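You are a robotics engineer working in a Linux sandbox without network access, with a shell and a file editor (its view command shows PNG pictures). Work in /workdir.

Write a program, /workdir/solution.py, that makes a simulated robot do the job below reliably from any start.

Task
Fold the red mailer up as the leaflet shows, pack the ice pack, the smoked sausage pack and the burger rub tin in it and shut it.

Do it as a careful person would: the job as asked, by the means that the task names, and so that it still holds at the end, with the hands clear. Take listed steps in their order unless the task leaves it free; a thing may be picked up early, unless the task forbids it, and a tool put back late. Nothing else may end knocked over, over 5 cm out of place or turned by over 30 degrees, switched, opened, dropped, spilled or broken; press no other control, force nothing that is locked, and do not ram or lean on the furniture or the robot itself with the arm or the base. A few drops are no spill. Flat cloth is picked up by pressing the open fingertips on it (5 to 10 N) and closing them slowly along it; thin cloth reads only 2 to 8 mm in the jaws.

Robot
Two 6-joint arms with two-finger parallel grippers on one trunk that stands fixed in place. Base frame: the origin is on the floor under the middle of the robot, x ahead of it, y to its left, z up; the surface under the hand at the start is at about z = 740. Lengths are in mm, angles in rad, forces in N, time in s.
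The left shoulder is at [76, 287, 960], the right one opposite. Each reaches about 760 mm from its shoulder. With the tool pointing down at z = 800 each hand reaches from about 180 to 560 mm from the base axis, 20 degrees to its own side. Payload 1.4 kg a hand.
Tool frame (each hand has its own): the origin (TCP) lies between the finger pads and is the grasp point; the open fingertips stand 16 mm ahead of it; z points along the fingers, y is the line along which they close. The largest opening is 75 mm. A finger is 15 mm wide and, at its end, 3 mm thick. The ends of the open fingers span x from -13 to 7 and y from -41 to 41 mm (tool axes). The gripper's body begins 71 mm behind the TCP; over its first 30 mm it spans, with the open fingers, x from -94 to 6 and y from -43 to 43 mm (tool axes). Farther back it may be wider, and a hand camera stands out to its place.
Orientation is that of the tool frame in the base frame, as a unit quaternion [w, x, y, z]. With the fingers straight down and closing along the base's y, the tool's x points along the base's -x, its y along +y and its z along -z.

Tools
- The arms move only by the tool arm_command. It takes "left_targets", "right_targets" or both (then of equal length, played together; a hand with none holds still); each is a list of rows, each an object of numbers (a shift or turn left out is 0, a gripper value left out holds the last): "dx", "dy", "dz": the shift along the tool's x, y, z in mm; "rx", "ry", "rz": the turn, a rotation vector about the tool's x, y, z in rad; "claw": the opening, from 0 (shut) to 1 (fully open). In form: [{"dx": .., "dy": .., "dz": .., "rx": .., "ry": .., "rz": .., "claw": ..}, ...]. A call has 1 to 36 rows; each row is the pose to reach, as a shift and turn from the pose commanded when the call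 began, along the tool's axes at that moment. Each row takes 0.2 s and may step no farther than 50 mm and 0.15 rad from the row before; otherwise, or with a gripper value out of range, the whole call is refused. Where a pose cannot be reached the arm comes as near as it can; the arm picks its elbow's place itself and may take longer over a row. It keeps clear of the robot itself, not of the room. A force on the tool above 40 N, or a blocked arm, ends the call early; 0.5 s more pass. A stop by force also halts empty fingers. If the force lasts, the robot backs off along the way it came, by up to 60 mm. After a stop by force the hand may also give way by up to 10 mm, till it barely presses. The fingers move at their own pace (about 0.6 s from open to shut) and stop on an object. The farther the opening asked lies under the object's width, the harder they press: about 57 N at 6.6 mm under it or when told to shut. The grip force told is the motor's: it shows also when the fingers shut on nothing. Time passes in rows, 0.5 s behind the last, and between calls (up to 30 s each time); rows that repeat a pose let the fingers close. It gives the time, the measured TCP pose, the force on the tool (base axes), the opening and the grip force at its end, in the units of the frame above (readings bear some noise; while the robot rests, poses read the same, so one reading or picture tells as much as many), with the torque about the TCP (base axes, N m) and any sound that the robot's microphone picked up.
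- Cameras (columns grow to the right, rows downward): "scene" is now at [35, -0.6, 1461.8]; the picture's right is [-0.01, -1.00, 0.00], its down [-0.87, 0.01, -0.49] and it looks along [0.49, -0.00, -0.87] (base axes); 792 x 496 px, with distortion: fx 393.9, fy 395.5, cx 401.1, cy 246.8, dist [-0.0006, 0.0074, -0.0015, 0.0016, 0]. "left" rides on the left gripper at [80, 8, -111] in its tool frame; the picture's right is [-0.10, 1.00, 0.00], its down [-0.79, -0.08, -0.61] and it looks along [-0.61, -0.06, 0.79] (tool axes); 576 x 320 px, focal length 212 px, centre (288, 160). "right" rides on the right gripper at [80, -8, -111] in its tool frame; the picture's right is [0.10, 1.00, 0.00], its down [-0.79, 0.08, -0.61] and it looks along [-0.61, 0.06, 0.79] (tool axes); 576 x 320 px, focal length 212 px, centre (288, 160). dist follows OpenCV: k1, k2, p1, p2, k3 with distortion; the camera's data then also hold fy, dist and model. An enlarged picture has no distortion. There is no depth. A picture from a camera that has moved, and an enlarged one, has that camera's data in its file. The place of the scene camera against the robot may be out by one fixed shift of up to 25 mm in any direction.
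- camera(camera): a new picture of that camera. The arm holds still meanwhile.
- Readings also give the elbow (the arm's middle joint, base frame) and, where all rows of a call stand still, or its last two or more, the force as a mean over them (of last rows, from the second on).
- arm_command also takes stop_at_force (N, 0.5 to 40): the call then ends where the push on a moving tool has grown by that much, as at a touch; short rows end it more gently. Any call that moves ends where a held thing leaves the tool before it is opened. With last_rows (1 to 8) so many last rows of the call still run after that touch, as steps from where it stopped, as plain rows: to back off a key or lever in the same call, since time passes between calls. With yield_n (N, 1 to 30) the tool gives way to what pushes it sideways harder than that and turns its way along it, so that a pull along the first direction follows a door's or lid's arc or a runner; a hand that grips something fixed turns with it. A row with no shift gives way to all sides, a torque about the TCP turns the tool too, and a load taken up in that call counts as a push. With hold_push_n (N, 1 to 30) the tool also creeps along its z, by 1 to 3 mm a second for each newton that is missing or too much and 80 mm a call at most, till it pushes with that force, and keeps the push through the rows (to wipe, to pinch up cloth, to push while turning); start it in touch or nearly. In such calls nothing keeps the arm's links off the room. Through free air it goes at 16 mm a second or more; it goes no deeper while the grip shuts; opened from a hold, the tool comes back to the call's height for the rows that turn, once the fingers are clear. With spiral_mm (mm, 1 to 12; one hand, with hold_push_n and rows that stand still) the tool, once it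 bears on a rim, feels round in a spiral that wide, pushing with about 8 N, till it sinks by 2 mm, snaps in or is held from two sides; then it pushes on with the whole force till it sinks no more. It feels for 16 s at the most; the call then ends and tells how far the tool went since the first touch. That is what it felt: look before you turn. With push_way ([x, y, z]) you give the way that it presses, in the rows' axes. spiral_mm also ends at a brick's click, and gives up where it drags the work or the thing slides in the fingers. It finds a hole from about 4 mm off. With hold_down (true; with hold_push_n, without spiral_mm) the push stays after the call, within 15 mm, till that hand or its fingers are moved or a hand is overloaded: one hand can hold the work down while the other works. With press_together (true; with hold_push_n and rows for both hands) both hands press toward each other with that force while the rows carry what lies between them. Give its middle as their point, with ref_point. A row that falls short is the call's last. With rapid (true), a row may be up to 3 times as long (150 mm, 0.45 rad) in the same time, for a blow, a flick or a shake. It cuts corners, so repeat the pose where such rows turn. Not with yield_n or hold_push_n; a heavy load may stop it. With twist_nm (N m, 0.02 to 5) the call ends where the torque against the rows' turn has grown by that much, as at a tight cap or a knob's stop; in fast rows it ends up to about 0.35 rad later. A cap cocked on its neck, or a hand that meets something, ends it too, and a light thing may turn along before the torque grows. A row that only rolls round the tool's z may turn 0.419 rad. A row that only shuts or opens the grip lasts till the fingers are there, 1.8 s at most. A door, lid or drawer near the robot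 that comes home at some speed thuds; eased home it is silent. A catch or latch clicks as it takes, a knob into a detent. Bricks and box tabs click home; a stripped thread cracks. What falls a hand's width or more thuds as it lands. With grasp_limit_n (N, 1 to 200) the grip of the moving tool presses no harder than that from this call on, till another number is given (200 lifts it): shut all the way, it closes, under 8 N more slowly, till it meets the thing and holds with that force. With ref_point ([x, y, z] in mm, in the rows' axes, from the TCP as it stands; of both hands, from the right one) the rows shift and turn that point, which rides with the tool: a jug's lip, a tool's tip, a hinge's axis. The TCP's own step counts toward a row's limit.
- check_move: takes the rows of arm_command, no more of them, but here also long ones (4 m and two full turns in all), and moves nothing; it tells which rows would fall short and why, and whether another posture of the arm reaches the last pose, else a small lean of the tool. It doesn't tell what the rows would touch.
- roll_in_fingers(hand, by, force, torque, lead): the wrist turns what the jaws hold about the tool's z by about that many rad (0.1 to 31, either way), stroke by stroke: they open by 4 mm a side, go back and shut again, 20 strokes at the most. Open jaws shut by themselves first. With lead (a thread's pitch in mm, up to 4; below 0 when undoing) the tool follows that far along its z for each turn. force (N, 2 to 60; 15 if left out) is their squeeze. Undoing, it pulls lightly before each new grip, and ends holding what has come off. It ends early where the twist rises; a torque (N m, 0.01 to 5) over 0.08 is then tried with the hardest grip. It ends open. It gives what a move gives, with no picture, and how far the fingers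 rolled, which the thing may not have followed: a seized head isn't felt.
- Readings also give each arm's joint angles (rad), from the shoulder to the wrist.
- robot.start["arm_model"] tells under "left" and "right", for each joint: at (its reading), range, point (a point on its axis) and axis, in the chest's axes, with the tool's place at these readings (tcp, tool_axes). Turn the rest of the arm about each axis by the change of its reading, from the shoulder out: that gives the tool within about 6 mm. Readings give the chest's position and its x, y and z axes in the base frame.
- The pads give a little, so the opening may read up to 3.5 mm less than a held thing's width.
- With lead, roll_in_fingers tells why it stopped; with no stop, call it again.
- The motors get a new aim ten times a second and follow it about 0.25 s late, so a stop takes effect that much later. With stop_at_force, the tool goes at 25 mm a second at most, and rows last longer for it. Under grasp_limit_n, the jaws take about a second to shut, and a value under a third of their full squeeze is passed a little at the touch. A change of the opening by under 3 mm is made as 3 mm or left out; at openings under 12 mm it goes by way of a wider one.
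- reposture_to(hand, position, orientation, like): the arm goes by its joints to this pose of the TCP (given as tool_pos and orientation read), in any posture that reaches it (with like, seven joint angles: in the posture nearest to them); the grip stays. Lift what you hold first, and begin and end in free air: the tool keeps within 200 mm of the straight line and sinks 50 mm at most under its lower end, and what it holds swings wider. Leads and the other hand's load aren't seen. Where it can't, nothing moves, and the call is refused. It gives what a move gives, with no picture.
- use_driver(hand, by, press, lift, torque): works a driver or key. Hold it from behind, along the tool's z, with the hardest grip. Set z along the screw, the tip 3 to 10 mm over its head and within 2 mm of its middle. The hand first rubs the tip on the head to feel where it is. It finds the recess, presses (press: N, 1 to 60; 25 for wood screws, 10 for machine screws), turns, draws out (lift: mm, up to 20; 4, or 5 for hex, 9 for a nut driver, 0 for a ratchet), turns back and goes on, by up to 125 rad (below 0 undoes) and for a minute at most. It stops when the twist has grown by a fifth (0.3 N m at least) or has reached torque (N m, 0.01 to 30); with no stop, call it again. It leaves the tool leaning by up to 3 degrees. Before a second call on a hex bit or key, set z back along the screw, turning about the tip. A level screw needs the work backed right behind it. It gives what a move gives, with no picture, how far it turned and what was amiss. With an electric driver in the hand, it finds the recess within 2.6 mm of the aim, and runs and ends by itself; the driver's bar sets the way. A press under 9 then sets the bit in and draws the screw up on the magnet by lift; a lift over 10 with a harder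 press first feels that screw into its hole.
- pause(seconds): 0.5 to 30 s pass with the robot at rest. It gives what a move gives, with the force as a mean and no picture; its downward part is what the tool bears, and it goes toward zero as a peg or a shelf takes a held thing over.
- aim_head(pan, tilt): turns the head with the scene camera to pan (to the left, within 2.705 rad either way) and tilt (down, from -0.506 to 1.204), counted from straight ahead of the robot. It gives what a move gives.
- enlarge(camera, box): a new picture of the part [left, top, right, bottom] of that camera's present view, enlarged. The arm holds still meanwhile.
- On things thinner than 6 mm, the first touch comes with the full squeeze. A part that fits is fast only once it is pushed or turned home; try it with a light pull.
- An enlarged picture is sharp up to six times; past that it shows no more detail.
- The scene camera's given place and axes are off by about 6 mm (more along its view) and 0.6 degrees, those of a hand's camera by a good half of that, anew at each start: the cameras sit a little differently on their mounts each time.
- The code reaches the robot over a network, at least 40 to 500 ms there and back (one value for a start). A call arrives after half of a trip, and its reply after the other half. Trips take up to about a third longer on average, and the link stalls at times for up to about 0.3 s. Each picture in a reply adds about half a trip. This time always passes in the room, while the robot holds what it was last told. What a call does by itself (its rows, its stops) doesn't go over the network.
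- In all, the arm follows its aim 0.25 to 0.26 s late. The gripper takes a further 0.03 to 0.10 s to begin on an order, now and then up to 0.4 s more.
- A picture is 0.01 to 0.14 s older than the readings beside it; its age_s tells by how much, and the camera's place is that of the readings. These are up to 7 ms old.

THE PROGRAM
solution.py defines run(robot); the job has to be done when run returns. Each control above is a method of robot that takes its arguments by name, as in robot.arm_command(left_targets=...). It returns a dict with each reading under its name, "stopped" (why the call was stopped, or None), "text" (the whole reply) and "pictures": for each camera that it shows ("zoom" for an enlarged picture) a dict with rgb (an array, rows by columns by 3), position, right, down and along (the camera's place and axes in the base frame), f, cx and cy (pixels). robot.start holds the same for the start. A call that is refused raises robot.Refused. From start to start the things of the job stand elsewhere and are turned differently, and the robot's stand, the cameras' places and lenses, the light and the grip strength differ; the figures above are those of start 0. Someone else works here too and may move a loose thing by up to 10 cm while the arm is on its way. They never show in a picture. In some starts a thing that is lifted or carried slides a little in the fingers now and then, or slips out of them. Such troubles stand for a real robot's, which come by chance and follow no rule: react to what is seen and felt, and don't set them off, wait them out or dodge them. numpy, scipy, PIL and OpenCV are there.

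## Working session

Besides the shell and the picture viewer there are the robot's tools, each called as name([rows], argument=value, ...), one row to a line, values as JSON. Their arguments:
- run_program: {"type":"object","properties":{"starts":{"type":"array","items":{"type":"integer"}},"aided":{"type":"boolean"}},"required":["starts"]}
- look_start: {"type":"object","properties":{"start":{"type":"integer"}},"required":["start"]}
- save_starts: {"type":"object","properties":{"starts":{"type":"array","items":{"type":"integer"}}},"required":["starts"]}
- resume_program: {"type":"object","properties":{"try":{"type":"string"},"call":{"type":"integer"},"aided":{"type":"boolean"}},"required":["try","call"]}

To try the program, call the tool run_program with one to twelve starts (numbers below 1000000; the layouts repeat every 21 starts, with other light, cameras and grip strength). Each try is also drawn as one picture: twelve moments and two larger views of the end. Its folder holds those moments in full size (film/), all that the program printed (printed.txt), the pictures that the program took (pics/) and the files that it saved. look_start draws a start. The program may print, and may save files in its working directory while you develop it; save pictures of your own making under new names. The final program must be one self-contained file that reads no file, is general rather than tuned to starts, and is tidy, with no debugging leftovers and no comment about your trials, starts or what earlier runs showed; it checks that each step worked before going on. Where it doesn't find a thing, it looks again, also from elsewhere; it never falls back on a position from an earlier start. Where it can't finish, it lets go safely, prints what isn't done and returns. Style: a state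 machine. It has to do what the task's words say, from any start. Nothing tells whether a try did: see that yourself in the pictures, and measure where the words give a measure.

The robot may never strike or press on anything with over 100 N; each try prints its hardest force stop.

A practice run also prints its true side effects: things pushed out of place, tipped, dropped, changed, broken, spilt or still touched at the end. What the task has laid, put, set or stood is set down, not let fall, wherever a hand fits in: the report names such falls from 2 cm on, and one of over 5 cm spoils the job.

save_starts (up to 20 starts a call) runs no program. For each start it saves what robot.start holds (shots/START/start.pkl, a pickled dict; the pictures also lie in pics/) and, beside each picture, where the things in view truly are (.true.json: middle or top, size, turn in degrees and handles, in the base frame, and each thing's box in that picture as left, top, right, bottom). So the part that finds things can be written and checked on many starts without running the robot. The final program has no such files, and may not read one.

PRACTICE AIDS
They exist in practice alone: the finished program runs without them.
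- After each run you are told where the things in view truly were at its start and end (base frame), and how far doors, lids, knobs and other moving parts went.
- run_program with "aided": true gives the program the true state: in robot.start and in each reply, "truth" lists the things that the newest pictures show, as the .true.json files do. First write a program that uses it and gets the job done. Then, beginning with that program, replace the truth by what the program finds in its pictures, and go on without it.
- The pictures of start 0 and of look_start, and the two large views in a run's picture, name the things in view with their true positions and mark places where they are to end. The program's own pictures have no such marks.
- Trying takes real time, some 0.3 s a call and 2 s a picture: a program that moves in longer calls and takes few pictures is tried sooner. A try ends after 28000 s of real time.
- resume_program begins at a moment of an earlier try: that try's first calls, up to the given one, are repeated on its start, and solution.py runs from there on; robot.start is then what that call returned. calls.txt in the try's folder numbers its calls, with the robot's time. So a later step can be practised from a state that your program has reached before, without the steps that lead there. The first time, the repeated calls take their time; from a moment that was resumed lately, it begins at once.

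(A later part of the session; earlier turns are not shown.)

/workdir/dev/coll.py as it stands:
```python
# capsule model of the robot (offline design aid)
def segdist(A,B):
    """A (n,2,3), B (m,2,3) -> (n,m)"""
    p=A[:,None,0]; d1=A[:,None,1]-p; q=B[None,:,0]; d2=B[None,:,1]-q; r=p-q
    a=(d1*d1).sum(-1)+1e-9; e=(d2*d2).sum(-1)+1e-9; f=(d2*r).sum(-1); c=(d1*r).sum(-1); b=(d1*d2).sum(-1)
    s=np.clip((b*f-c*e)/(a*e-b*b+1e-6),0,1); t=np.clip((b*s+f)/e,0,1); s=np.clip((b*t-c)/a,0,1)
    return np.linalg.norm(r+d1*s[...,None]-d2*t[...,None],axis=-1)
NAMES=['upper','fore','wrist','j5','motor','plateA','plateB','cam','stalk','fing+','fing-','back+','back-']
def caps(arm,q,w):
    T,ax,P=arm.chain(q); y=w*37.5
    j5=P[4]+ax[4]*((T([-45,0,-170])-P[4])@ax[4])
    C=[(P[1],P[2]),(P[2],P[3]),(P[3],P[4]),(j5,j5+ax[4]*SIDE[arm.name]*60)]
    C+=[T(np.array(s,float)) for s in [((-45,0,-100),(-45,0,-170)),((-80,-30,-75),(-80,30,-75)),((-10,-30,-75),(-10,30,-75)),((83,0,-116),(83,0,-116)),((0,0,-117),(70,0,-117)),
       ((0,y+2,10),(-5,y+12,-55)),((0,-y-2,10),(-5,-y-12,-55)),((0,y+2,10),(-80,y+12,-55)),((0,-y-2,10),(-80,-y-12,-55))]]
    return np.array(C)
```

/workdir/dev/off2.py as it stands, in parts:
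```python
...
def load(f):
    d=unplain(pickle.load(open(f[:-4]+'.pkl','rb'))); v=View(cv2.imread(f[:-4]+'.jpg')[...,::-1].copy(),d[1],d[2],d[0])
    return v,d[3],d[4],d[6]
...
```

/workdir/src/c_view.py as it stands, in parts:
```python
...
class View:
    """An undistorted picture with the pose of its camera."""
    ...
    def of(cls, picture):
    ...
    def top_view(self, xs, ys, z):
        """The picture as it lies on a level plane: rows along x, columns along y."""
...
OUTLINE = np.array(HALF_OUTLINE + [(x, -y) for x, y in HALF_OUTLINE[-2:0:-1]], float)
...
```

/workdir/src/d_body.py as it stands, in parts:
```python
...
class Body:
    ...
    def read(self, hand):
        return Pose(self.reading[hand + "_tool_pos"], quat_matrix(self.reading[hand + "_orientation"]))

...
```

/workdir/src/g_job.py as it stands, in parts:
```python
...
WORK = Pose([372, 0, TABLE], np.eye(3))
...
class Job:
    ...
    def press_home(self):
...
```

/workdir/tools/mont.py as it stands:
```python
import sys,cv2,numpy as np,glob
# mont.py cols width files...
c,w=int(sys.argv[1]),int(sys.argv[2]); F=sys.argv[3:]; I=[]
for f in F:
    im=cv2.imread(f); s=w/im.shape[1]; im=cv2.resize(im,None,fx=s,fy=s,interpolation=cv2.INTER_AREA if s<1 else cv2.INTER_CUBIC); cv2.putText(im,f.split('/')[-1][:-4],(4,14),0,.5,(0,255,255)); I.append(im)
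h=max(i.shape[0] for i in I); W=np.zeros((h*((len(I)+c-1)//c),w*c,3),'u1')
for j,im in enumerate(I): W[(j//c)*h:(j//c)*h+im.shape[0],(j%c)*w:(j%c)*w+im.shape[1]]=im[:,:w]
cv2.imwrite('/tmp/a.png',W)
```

```bash
cd /workdir
cat src/c_view.py dev/e3.py dev/off2.py; ls runs/*/*_scene.pkl | wc -l; ls runs/*/*_scene.pkl | cut -d/ -f2 | uniq -c | tr '\n' ' '
```

```text
# ---------------------------------------------------------------- pictures

class View:
    """An undistorted picture with the pose of its camera."""

    def __init__(self, rgb, f, centre, pose):
        self.rgb, self.f, self.centre, self.pose = rgb, np.asarray(f, float), np.asarray(centre, float), pose

    @classmethod
    def of(cls, picture):
        rgb, f = picture["rgb"], (picture["f"], picture.get("fy", picture["f"]))
        centre = (picture["cx"], picture["cy"])
        if picture.get("dist") is not None:
            K = np.array([[f[0], 0, centre[0] - 0.5], [0, f[1], centre[1] - 0.5], [0, 0, 1]])
            rgb = cv2.undistort(rgb, K, np.asarray(picture["dist"], float))
        axes = np.array([picture["right"], picture["down"], picture["along"]]).T
        return cls(rgb, f, centre, Pose(picture["position"], Rotation.from_matrix(axes).as_matrix()))

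    def at(self, pose):
        return View(self.rgb, self.f, self.centre, pose)

    def depth(self, points):
        return (points - self.pose.p) @ self.pose.R[:, 2]

    def project(self, points):
        local = (points - self.pose.p) @ self.pose.R
        return local[..., :2] / np.maximum(local[..., 2:], 1.0) * self.f + self.centre - 0.5

    def on_plane(self, pixels, z):
        flat = (np.asarray(pixels, float) + 0.5 - self.centre) / self.f
        rays = np.concatenate([flat, np.ones_like(flat[..., :1])], -1) @ self.pose.R.T
        return self.pose.p + rays * (z - self.pose.p[2]) / rays[..., 2:]

    def top_view(self, xs, ys, z):
        """The picture as it lies on a level plane: rows along x, columns along y."""
        X, Y = np.meshgrid(xs, ys, indexing="ij")
        points = np.stack([X, Y, np.full(X.shape, z)], -1)
        pixels = self.project(points).astype("f4")
        pixels[self.depth(points) < 10] = -10
        return cv2.remap(self.rgb, pixels[..., 0], pixels[..., 1], cv2.INTER_LINEAR)


def redness(rgb):
    rgb = rgb.astype("f4")
    return (rgb[..., 0] - rgb[..., 1]) / (rgb[..., 0] + rgb[..., 1] + 20)


def sample(image, pixels):
    return map_coordinates(image, [pixels[..., 1], pixels[..., 0]], order=1, cval=np.nan)


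# ---------------------------------------------------------------- the flat blank
# Mailer frame: origin in the middle of the floor, on the table; x to the lid, y to the left.

HALF_OUTLINE = [
    (325.7, 0), (325.7, 70), (324, 78.4), (319.3, 85.6), (312.1, 90.4), (303.7, 92.1), (264.5, 92.1),
    (264.5, 97.5), (256.6, 97.5), (236.8, 155.8), (192, 155.8), (174, 145.5), (159.5, 134.3), (146, 120),
    (139.5, 107.5), (137.8, 97.5), (134.9, 97.5), (134.9, 105), (132.7, 105), (130, 142), (116.7, 167.2),
    (74.5, 167.2), (70, 163), (70, 107), (67.9, 107), (67.9, 176.9), (63.5, 176.9), (60.4, 248.8),
    (-60.4, 248.8), (-63.5, 176.9), (-67.9, 176.9), (-67.9, 107), (-70, 107), (-70, 163), (-74.5, 167.2),
    (-116.7, 167.2), (-130, 142), (-132.7, 105), (-134.1, 105), (-134.1, 11), (-127, 8), (-123.5, 0)]
OUTLINE = np.array(HALF_OUTLINE + [(x, -y) for x, y in HALF_OUTLINE[-2:0:-1]], float)


def outline_samples():
    """Points along the blank's free edges, and the way out of the card at each."""
    points, normals = [], []
    for a, b in zip(OUTLINE, np.roll(OUTLINE, -1, 0)):
        length = np.linalg.norm(b - a)
        if length < 7:
            continue
        along = (b - a) / length
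        for t in np.linspace(2.5, length - 2.5, int(length / 5)):
            x, y = a + along * t
            in_slit = (64 < abs(x) < 72 and 100 < abs(y) < 168) or (130 < x < 141 and abs(y) < 115)
            on_tab = abs(y) > 248 and 20 < abs(x) < 51
            if not (in_slit or on_tab):
                points.append((x, y, CARD))
                normals.append((along[1], -along[0], 0))
    return np.array(points), np.array(normals)


EDGE_POINTS, EDGE_NORMALS = outline_samples()


def fit_blank(view, blank, reaches=(24, 16, 10, 5, 3, 3)):
    """Move the camera until the flat blank's outline lies on the picture's.

    Gives the camera's pose, its covariance and the number of edge points that agree."""
    points, normals = blank(EDGE_POINTS), EDGE_NORMALS @ blank.R.T
    smooth = gaussian_filter(view.rgb.astype("f4"), (0.6, 0.6, 0))
    red, light = smooth[..., 0] - smooth[..., 1], smooth.max(2)
    level = max(np.percentile(red, 97), 20.0)
    pose, rows = view.pose, np.arange(len(points))
    for reach in reaches:
        now = view.at(pose)
        pixels = now.project(points)
        along = now.project(points + 0.5 * np.cross([0, 0, 1], normals)) - pixels
        across = along[:, ::-1] * [1, -1] / (np.linalg.norm(along, axis=1)[:, None] + 1e-9)
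        across *= np.sign(((now.project(points + 0.5 * normals) - pixels) * across).sum(1))[:, None]
        steps = np.arange(-reach - 3, reach + 3.01, 0.5)
        line = pixels[:, None] + across[:, None] * steps[None, :, None]
        r, bright = sample(red, line), sample(light, line)
        drop = np.nan_to_num(r[:, :-2] - r[:, 2:])
        k = 5 + drop[:, 5:-6].argmax(1)
        good = ((now.depth(points) > 20) & (drop[rows, k] > 0.1 * level) & (r[rows, k - 4] > 0.4 * level)
                & (r[rows, k + 7] < 0.2 * level) & (bright[rows, k + 7] > 0.42 * bright[rows, k - 4]))
        if good.sum() < 20:
            return view.pose, None, 0
        a, b, c = drop[rows, k - 1], drop[rows, k], drop[rows, k + 1]
        peak = np.clip(0.25 * (a - c) / np.minimum(a - 2 * b + c, -1e-6), -0.5, 0.5)
        found = (pixels + across * (steps[k + 1] + peak)[:, None])[good]
        for _ in range(3):
            def misses(x):
                return ((view.at(pose.moved(x)).project(points[good]) - found) * across[good]).sum(1)
            miss, J = misses(np.zeros(6)), slopes(misses, np.zeros(6), [0.1] * 3 + [1e-3] * 3)
            weight = 1 / (1 + (miss / max(0.5, reach / 4)) ** 2)
            A = J.T @ (J * weight[:, None]) + np.diag([1e-2] * 3 + [1e2] * 3)
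            pose = pose.moved(-np.linalg.solve(A, J.T @ (weight * miss)))
    return pose, np.linalg.inv(A), int((np.abs(miss) < 0.7).sum())


def search_blank(view):
    """The flat blank's rough pose, found anywhere on the table, and how well it matches (0 to 1)."""
    cell = 5.0
    xs, ys = np.arange(-150, 1000, cell), np.arange(-750, 750, cell)
    top = view.top_view(xs, ys, TABLE + CARD)
    red = redness(top)
    known = top.max(2) > 0.3 * np.median(top.max(2)[red > 0.25]) if (red > 0.25).any() else red > 1
    score = np.where(red > 0.25, 1.0, np.where(known & (red < 0), -1.0, 0.0)).astype("f4")
    best = (-np.inf, None)
    for yaw in range(-180, 180, 3):
        corners = (OUTLINE @ rz(yaw)[:2, :2].T / cell + 72)[:, ::-1]
        mask = cv2.fillPoly(np.zeros((145, 145), "u1"), [np.round(corners * 8).astype("i4")], 1, shift=3)
        rim = cv2.dilate(mask, np.ones((7, 7), "u1")) - mask
        match = cv2.matchTemplate(score, mask.astype("f4") - rim, cv2.TM_CCORR) / (mask.sum() + rim.sum())
        i, j = np.unravel_index(match.argmax(), match.shape)
        if match[i, j] > best[0]:
            best = (match[i, j], Pose([xs[i + 72], ys[j + 72], TABLE], rz(yaw)))
    return best[1], best[0]


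FINGERTIPS = np.array([[6, -39.7, 16], [6, 39.7, 16]])


def find_fingertips(views, mount):
    """Pixels of the two open fingertips, from pictures of one hand's camera with the blank behind them."""
    light = np.mean([v.rgb.max(2) for v in views], 0)
    pixels = []
    for u, v in np.round(views[0].at(mount).project(FINGERTIPS)).astype(int):
        patch = light[v - 16:v + 22, u - 18:u + 19]
        dark, back = np.percentile(patch, 4), np.median(patch[:6])
        finger = np.clip((back - patch) / max(back - dark, 1.0), 0, 1)
        finger[finger < 0.35] = 0
        width = finger.sum(1)
        narrow = np.flatnonzero(width < 1.5)
        if back - dark < 25 or not len(narrow) or narrow[-1] > len(width) - 8:
            return None
        row = narrow[-1] + 1
        top = row - (width[row] - 1.5) / (width[row] - width[row - 1])
        column = (finger[row:row + 3] * np.arange(37)).sum() / finger[row:row + 3].sum()
        pixels.append((u - 18 + column, v - 16 + top))
    return np.array(pixels)
def park(h): return Pose([230,SIDE[h]*470,1000],rz(-SIDE[h]*20)@DOWN)
def tool(p,R,at=(0,0,16)): return Pose(np.asarray(p,float)-R@np.asarray(at,float),R)
def survey(b,n=8,seed=0):
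    b.move(45,left=park('left'),right=park('right'))
    b.robot.aim_head(pan=0.,tilt=1.08)
    v=b.scene(); box,sc=search_blank(v)
    v=b.scene(box(EDGE_POINTS)); cam,cov,cnt=fit_blank(v,box); say('blank',box.p,box.yaw(),sc,cnt,cam.p-v.pose.p)
    turn=logm(cam.R@v.pose.R.T)[2]; fix=Pose(v.pose.p*[1,1,0],rz(-np.degrees(turn)))*Pose(-cam.p*[1,1,0],np.eye(3))
    box,cam=fix*box,fix*cam
    b.head_shift=cam.p-v.pose.p; b.head_turn=v.pose.R.T@cam.R; b.whole.pose=cam
    rng=np.random.default_rng(seed)
    for h in HANDS:
        s=SIDE[h]; arm=b.arm[h]; views=[]
        for k in range(n):
            while 1:
                p=box([rng.uniform(-90,120),s*rng.uniform(-40,190),rng.uniform(60,130)])
                R=ry(rng.uniform(-35,20))@rx(rng.uniform(-35,35))@rz(-s*rng.uniform(-30,130))@DOWN
                q,e=arm.ik(Pose(p,R))
                if e<1 and (q>arm.limits[:,0]+.2).all() and (q<arm.limits[:,1]-.2).all() and q[2]>.5 and arm.chain(q)[2][:,1].max()<420+(s<0)*500: break
            b.move(45,rest=1,**{h:Pose(p,R)}); v=b.hand_view(h); cam,cov,cnt=fit_blank(v,box)
            say(h,cnt,cam.minus(v.pose)*[1,1,1,57,57,57])
            views.append(v)
            if cnt>50:
                arm.sightings.append((b.joints(h),b.read(h),v.mount,cam,cov)); b.recalibrate(h)
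        tips=find_fingertips(views,v.mount); say('tips',tips-v.at(v.mount).project(FINGERTIPS),'model',v.at(arm.true_mount(v.mount)).project(FINGERTIPS)-v.at(v.mount).project(FINGERTIPS))
        arm.tip_sightings.append((View(None,v.f,v.centre,None),v.mount,FINGERTIPS,tips)); b.recalibrate(h)
        say(h,np.degrees(arm.terms[:16]),arm.terms[16:19],np.degrees(arm.terms[19:22]),arm.terms[22:])
        b.move(45,**{h:[Pose(b.goal[h].pose.p*[1,1,0]+[0,0,930],b.goal[h].pose.R),park(h)]})
    return box
import sys,pickle,glob,os
W='/workdir/'; _cwd=os.getcwd(); os.chdir('/tmp')
for f in sorted(glob.glob(W+'src/*.py'))+[W+'dev/h2.py',W+'dev/coll.py',W+'dev/chk.py']: exec(compile(open(f).read(),f[9:],'exec'))
os.chdir(_cwd)
START=pickle.load(open(W+'shots/5/start.pkl','rb')); ARMS={h:Arm(h,START) for h in HANDS}
def load(f):
    d=unplain(pickle.load(open(f[:-4]+'.pkl','rb'))); v=View(cv2.imread(f[:-4]+'.jpg')[...,::-1].copy(),d[1],d[2],d[0])
    return v,d[3],d[4],d[6]
def line(im,v,P,c,closed=False): cv2.polylines(im,[np.round(v.project(np.asarray(P,float))*8).astype('i4')],closed,c,1,cv2.LINE_AA,3)
90
     14 044_start5      17 045_start5       1 046_start5      14 047_start5       4 048_start5       8 049_start5      13 050_start5       3 051_start5       5 052_start5       2 053_start5       1 055_start5       8 056_start5 
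```

```bash
cd /workdir; python3 tools/mont.py 4 480 $(ls runs/045_start5/*_scene.jpg | head -4) $(ls runs/047_start5/*_scene.jpg | head -12); python3 -c "
import cv2,glob
print({cv2.imread(f).shape for f in glob.glob('runs/04[57]*/*_scene.jpg')})"; ls runs/044_start5/*.jpg | xargs -n1 basename | tr '\n' ' '
```

```text
{(498, 792, 3)}
024_scene.jpg 043_scene.jpg 056_scene.jpg 059_scene.jpg 062_scene.jpg 079_scene.jpg 088_scene.jpg 093_scene.jpg 108_scene.jpg 113_scene.jpg 136_scene.jpg 153_scene.jpg 166_scene.jpg 187_scene.jpg 
```

View /tmp/a.png

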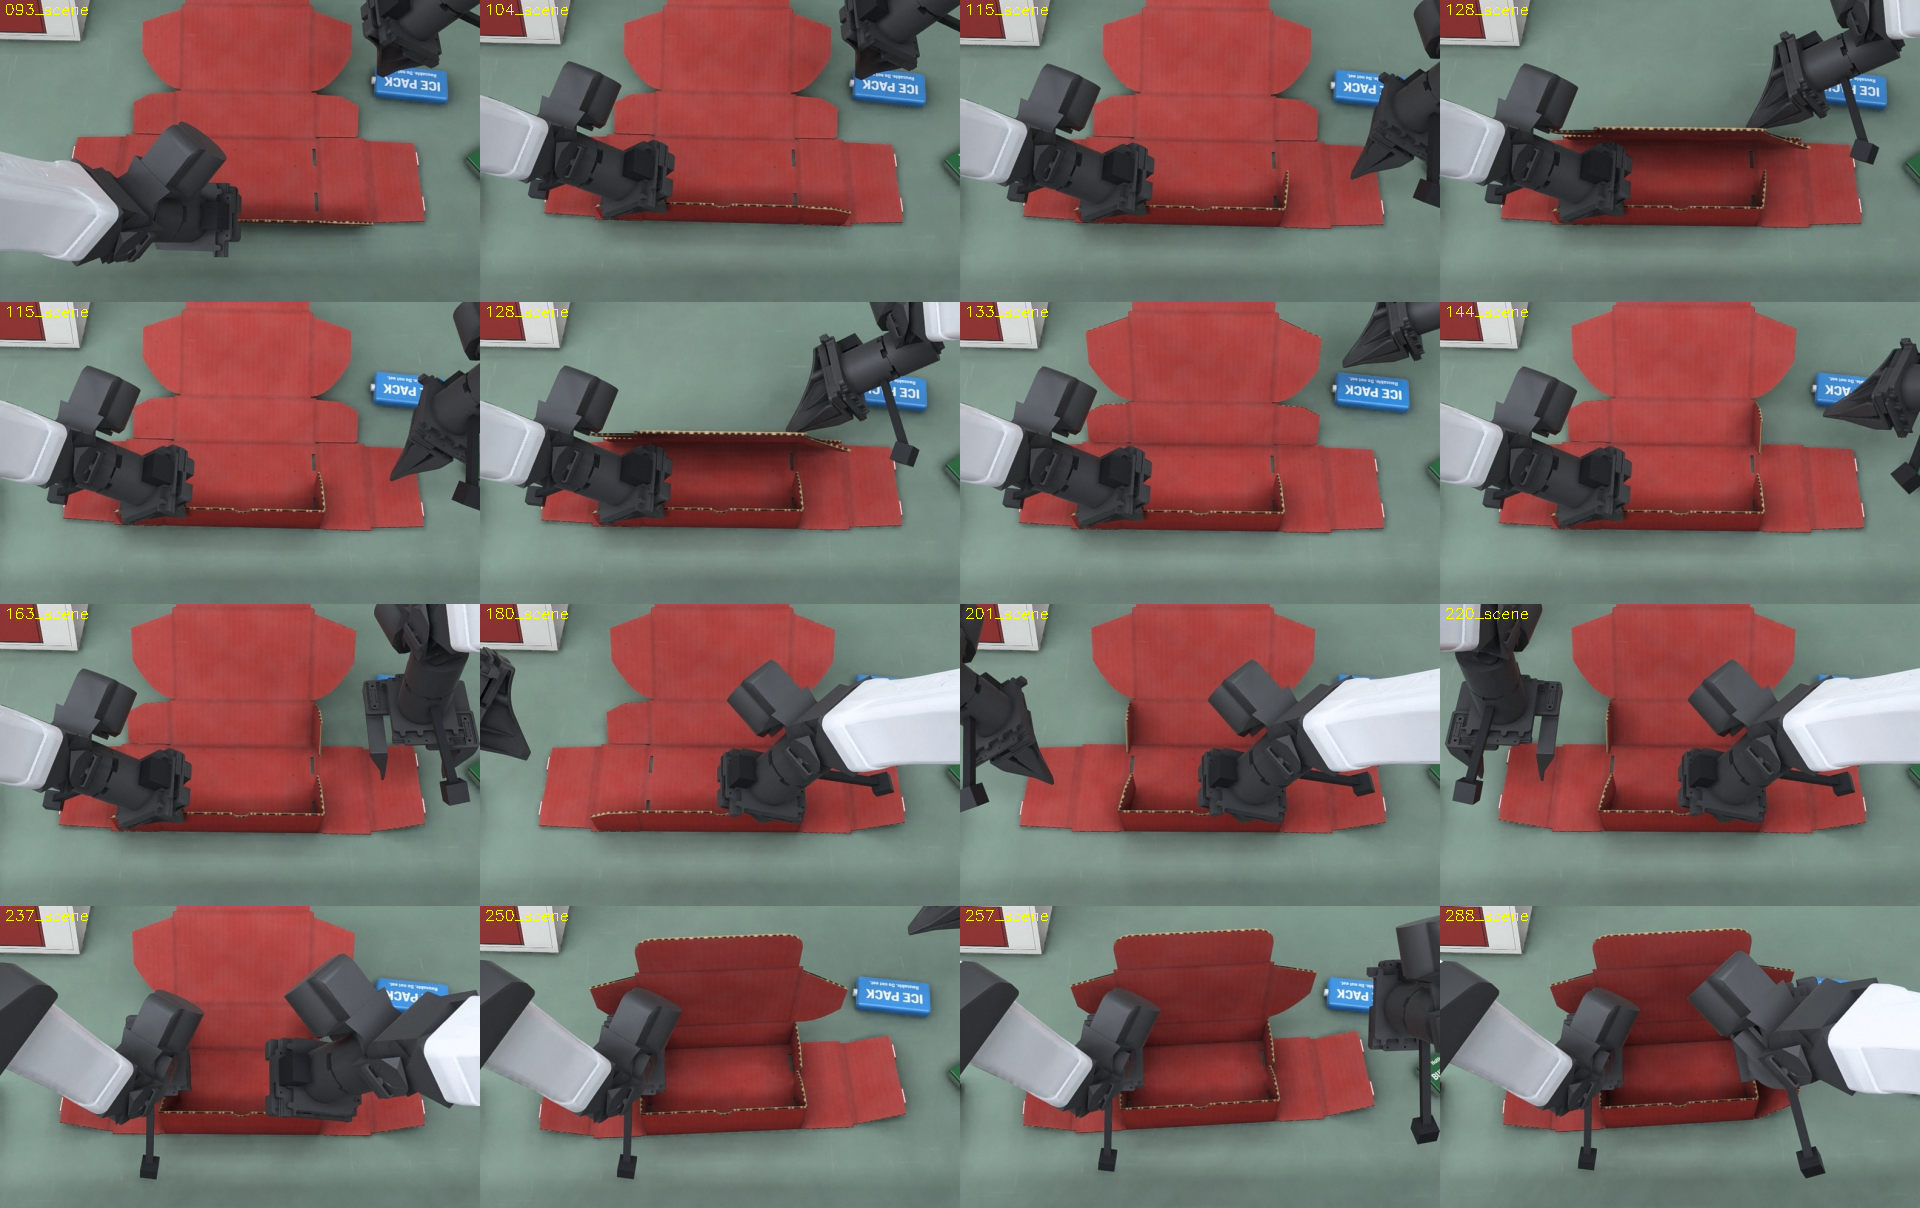

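```bash
cd /workdir; python3 - <<'E'
import cv2,numpy as np
a=cv2.imread('runs/047_start5/250_scene.jpg'); b=cv2.imread('runs/056_start5/662_scene.jpg')
A=cv2.resize(a[170:400,400:720],None,fx=2.5,fy=2.5,interpolation=cv2.INTER_CUBIC); B=cv2.resize(b[60:370,220:540],None,fx=2.5,fy=2.5,interpolation=cv2.INTER_CUBIC)
o=np.zeros((775,1600,3),'u1'); o[:575,:800]=A; o[:,800:]=B; cv2.imwrite('/tmp/a.png',o)
for y in range(330,352): print(y,a[y,440:460,::-1].mean(0).round(),a[y,440:460,::-1].max(0))
E
```

```text
330 [118.  41.  38.] [122  43  41]
331 [113.  42.  37.] [117  44  42]
332 [102.  41.  33.] [111  52  44]
333 [122.  73.  61.] [145  97  85]
334 [140. 106.  88.] [189 153 131]
335 [104.  72.  54.] [186 154 133]
336 [102.  61.  47.] [178 143 123]
337 [116.  64.  53.] [142  96  81]
338 [112.  44.  39.] [120  49  48]
339 [119.  41.  39.] [123  45  45]
340 [121.  38.  36.] [125  41  40]
341 [121.  38.  35.] [123  41  39]
342 [119.  38.  35.] [122  41  37]
343 [118.  38.  34.] [122  41  37]
344 [121.  38.  34.] [123  40  36]
345 [121.  37.  34.] [123  39  36]
346 [121.  36.  34.] [122  39  35]
347 [120.  37.  34.] [123  39  37]
348 [119.  38.  35.] [121  40  38]
349 [118.  38.  34.] [121  41  38]
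350 [118.  36.  33.] [121  38  37]
351 [119.  36.  34.] [122  38  38]
```

View /tmp/a.png

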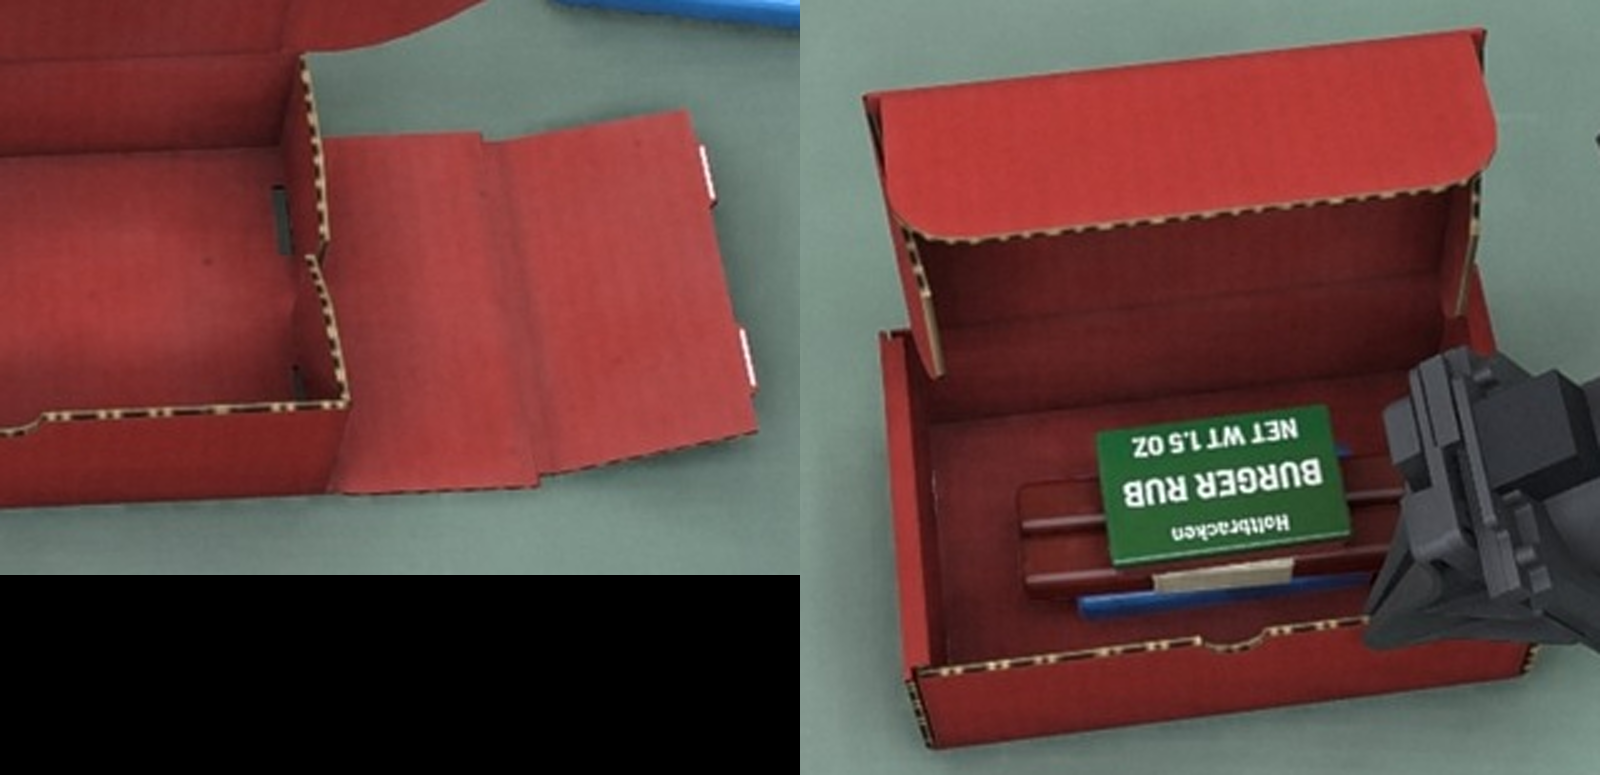

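```bash
cd /workdir; ls shots/5 shots/5/pics; python3 - <<'E'
import json,glob
d=json.load(open(glob.glob('/workdir/shots/5/pics/*scene*.true.json')[0]))
for t in (d if isinstance(d,list) else d.get('things',d)):
    if 'red mailer ' not in t['name']: print(t)
E
python3 - <<'E'
exec(open('/workdir/dev/off2.py').read())
T=[]
for s in range(20):
    st=pickle.load(open(W+'shots/%d/start.pkl'%s,'rb')); v=View.of(st['pictures']['scene'])
    xs,ys=np.arange(900,50,-3.),np.arange(640,-640,-3.)
    im=np.ascontiguousarray(v.top_view(xs,ys,745)[...,::-1])
    P=WORK(np.c_[OUTLINE,0*OUTLINE[:,0]]); cv2.polylines(im,[np.c_[(640-P[:,1])/3,(900-P[:,0])/3].astype('i4')],True,(0,255,255),1)
    cv2.putText(im,str(s),(4,20),0,.7,(255,255,255),2); T.append(im)
cv2.imwrite('/tmp/a.png',np.vstack([np.hstack(T[i:i+4]) for i in range(0,20,4)]))
E
```

```text
shots/5:
pics
start.pkl

shots/5/pics:
000_left.json
000_left.png
000_left.true.json
000_right.json
000_right.png
000_right.true.json
000_scene.json
000_scene.png
000_scene.true.json
{'name': 'red mailer', 'centre': [392.0, 21.0, 741.0], 'size': [216.0, 133.0, 3.0], 'yaw': -81.0, 'tilt': 0, 'foot_top_z': [740.0, 743.0], 'box': [386, 236, 473, 285]}
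{'name': 'ice pack', 'centre': [523.0, -243.0, 749.0], 'size': [115.0, 55.0, 18.0], 'yaw': 84.0, 'tilt': 0, 'foot_top_z': [740.0, 758.0], 'box': [509, 216, 554, 243]}
{'name': 'smoked sausage pack', 'centre': [309.0, 390.0, 749.0], 'size': [145.0, 45.0, 18.0], 'yaw': 0.0, 'tilt': 0, 'foot_top_z': [740.0, 758.0], 'box': [261, 240, 297, 296]}
{'name': 'burger rub tin', 'centre': [394.0, -354.0, 749.0], 'size': [85.0, 54.0, 18.0], 'yaw': -58.0, 'tilt': 0, 'foot_top_z': [740.0, 758.0], 'box': [558, 267, 602, 295]}
```

View /tmp/a.png

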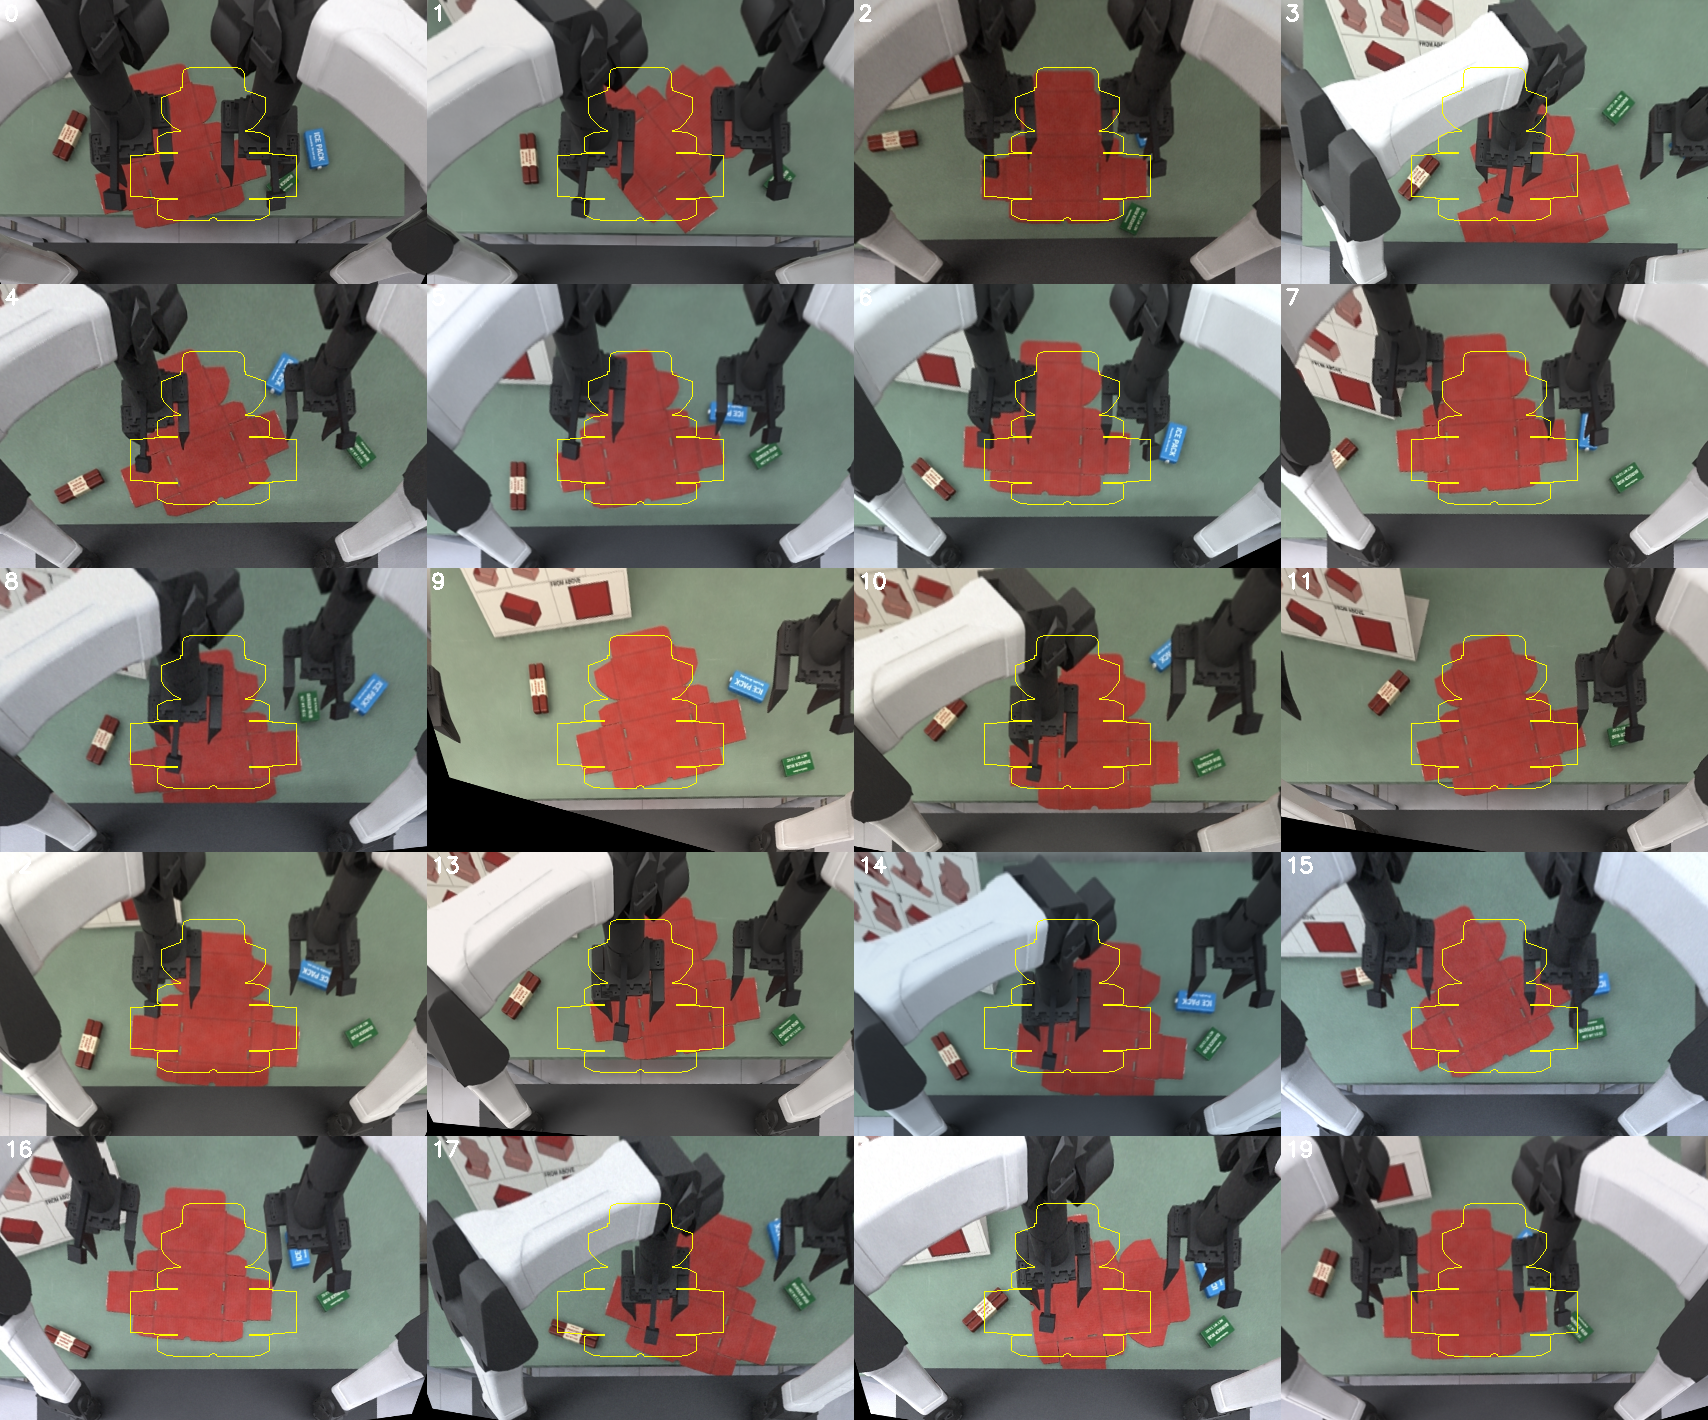

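```bash
cd /workdir; python3 - <<'E'
import json,glob
for s in range(20):
    T={}
    for f in glob.glob('shots/%d/pics/*.true.json'%s):
        d=json.load(open(f))
        for t in (d if isinstance(d,list) else d.get('things',d)):
            if 'red mailer ' not in t['name']: T[t['name']]=t
    print(s,' | '.join('%s %d,%d,%d y%d'%(k[:3],*t['centre'],t.get('yaw',0))+(' sz%s tilt%s z%s'%(t.get('size'),t.get('tilt'),t.get('foot_top_z')) if k=='leaflet' else '') for k,t in sorted(T.items()) if 'centre' in t))
import pickle
print(pickle.load(open('/workdir/runs/056_start5/ck35.pk','rb'))['T']['leaflet'])
E
cat dev/coll.py
```

```text
0 bur 360,-222,749 y131 | ice 465,-324,749 y-169 | red 389,79,741 y-76 | smo 499,406,749 y-25
1 bur 376,-396,749 y-42 | ice 525,-356,749 y113 | red 455,-21,741 y-142 | smo 434,336,749 y-175
2 bur 242,-207,749 y-26 | ice 520,-239,749 y18 | red 369,-1,741 y-90 | smo 484,511,749 y-82
3 bur 575,-335,749 y138 | ice 461,-546,749 y50 | red 285,-121,741 y-73 | smo 372,247,749 y142
4 bur 391,-455,749 y-142 | ice 626,-225,749 y151 | red 381,6,741 y-69 | smo 299,380,749 y117
5 bur 394,-354,749 y-58 | ice 523,-243,749 y84 | red 392,21,741 y-81 | smo 309,390,749 y0
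6 bur 539,-229,749 y97 | ice 406,-319,749 y164 | red 393,57,741 y-93 | smo 303,396,749 y46
7 bur 295,-374,749 y124 | ice 435,-265,749 y174 | red 395,51,741 y-86 | smo 345,481,749 y136
8 bur 463,-264,749 y-174 | ice 498,-438,749 y142 | red 308,8,741 y-82 | smo 370,338,749 y155
9 bur 308,-454,749 y105 | ice 543,-312,749 y66 | red 401,-52,741 y-78 | smo 549,313,749 y5
10 bur 326,-415,749 y-67 | ice 650,-300,749 y130 | red 329,-82,741 y-89 | smo 461,356,749 y138
11 bur 406,-364,749 y103 | ice 530,-354,749 y-103 | red 384,-2,741 y-78 | smo 536,336,749 y-41
12 bur 344,-421,749 y120 | ice 519,-287,749 y68 | red 326,10,741 y-94 | smo 313,383,749 y164
13 bur 344,-413,749 y-50 | ice 637,-331,749 y-68 | red 410,-80,741 y-82 | smo 450,380,749 y-35
14 bur 332,-420,749 y142 | ice 457,-376,749 y85 | red 314,-102,741 y-95 | smo 297,343,749 y31
15 bur 370,-284,749 y-78 | ice 499,-280,749 y100 | red 414,20,741 y-65 | smo 534,371,749 y101
16 bur 403,-375,749 y122 | ice 555,-271,749 y11 | red 414,54,741 y-93 | smo 272,424,749 y-116
17 bur 420,-456,749 y-143 | ice 585,-406,749 y16 | red 350,-140,741 y-108 | smo 311,207,749 y-109
18 bur 296,-414,749 y127 | ice 459,-394,749 y22 | red 384,-9,741 y-173 | smo 357,254,749 y-47
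19 bur 353,-263,749 y-138 | ice 600,-135,749 y-133 | red 401,78,741 y-88 | smo 529,506,749 y-21
{'name': 'leaflet', 'centre': [725.0, 487.0, 873.0], 'size': [420.0, 193.0, 265.0], 'yaw': -92.0, 'tilt': 0, 'foot_top_z': [740.0, 1005.0]}
# capsule model of the robot (offline design aid)
def segdist(A,B):
    """A (n,2,3), B (m,2,3) -> (n,m)"""
    p=A[:,None,0]; d1=A[:,None,1]-p; q=B[None,:,0]; d2=B[None,:,1]-q; r=p-q
    a=(d1*d1).sum(-1)+1e-9; e=(d2*d2).sum(-1)+1e-9; f=(d2*r).sum(-1); c=(d1*r).sum(-1); b=(d1*d2).sum(-1)
    s=np.clip((b*f-c*e)/(a*e-b*b+1e-6),0,1); t=np.clip((b*s+f)/e,0,1); s=np.clip((b*t-c)/a,0,1)
    return np.linalg.norm(r+d1*s[...,None]-d2*t[...,None],axis=-1)
NAMES=['upper','fore','wrist','j5','motor','plateA','plateB','cam','stalk','fing+','fing-','back+','back-']
def caps(arm,q,w):
    T,ax,P=arm.chain(q); y=w*37.5
    j5=P[4]+ax[4]*((T([-45,0,-170])-P[4])@ax[4])
    C=[(P[1],P[2]),(P[2],P[3]),(P[3],P[4]),(j5,j5+ax[4]*SIDE[arm.name]*60)]
    C+=[T(np.array(s,float)) for s in [((-45,0,-100),(-45,0,-170)),((-80,-30,-75),(-80,30,-75)),((-10,-30,-75),(-10,30,-75)),((83,0,-116),(83,0,-116)),((0,0,-117),(70,0,-117)),
       ((0,y+2,10),(-5,y+12,-55)),((0,-y-2,10),(-5,-y-12,-55)),((0,y+2,10),(-80,y+12,-55)),((0,-y-2,10),(-80,-y-12,-55))]]
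    return np.array(C)
```

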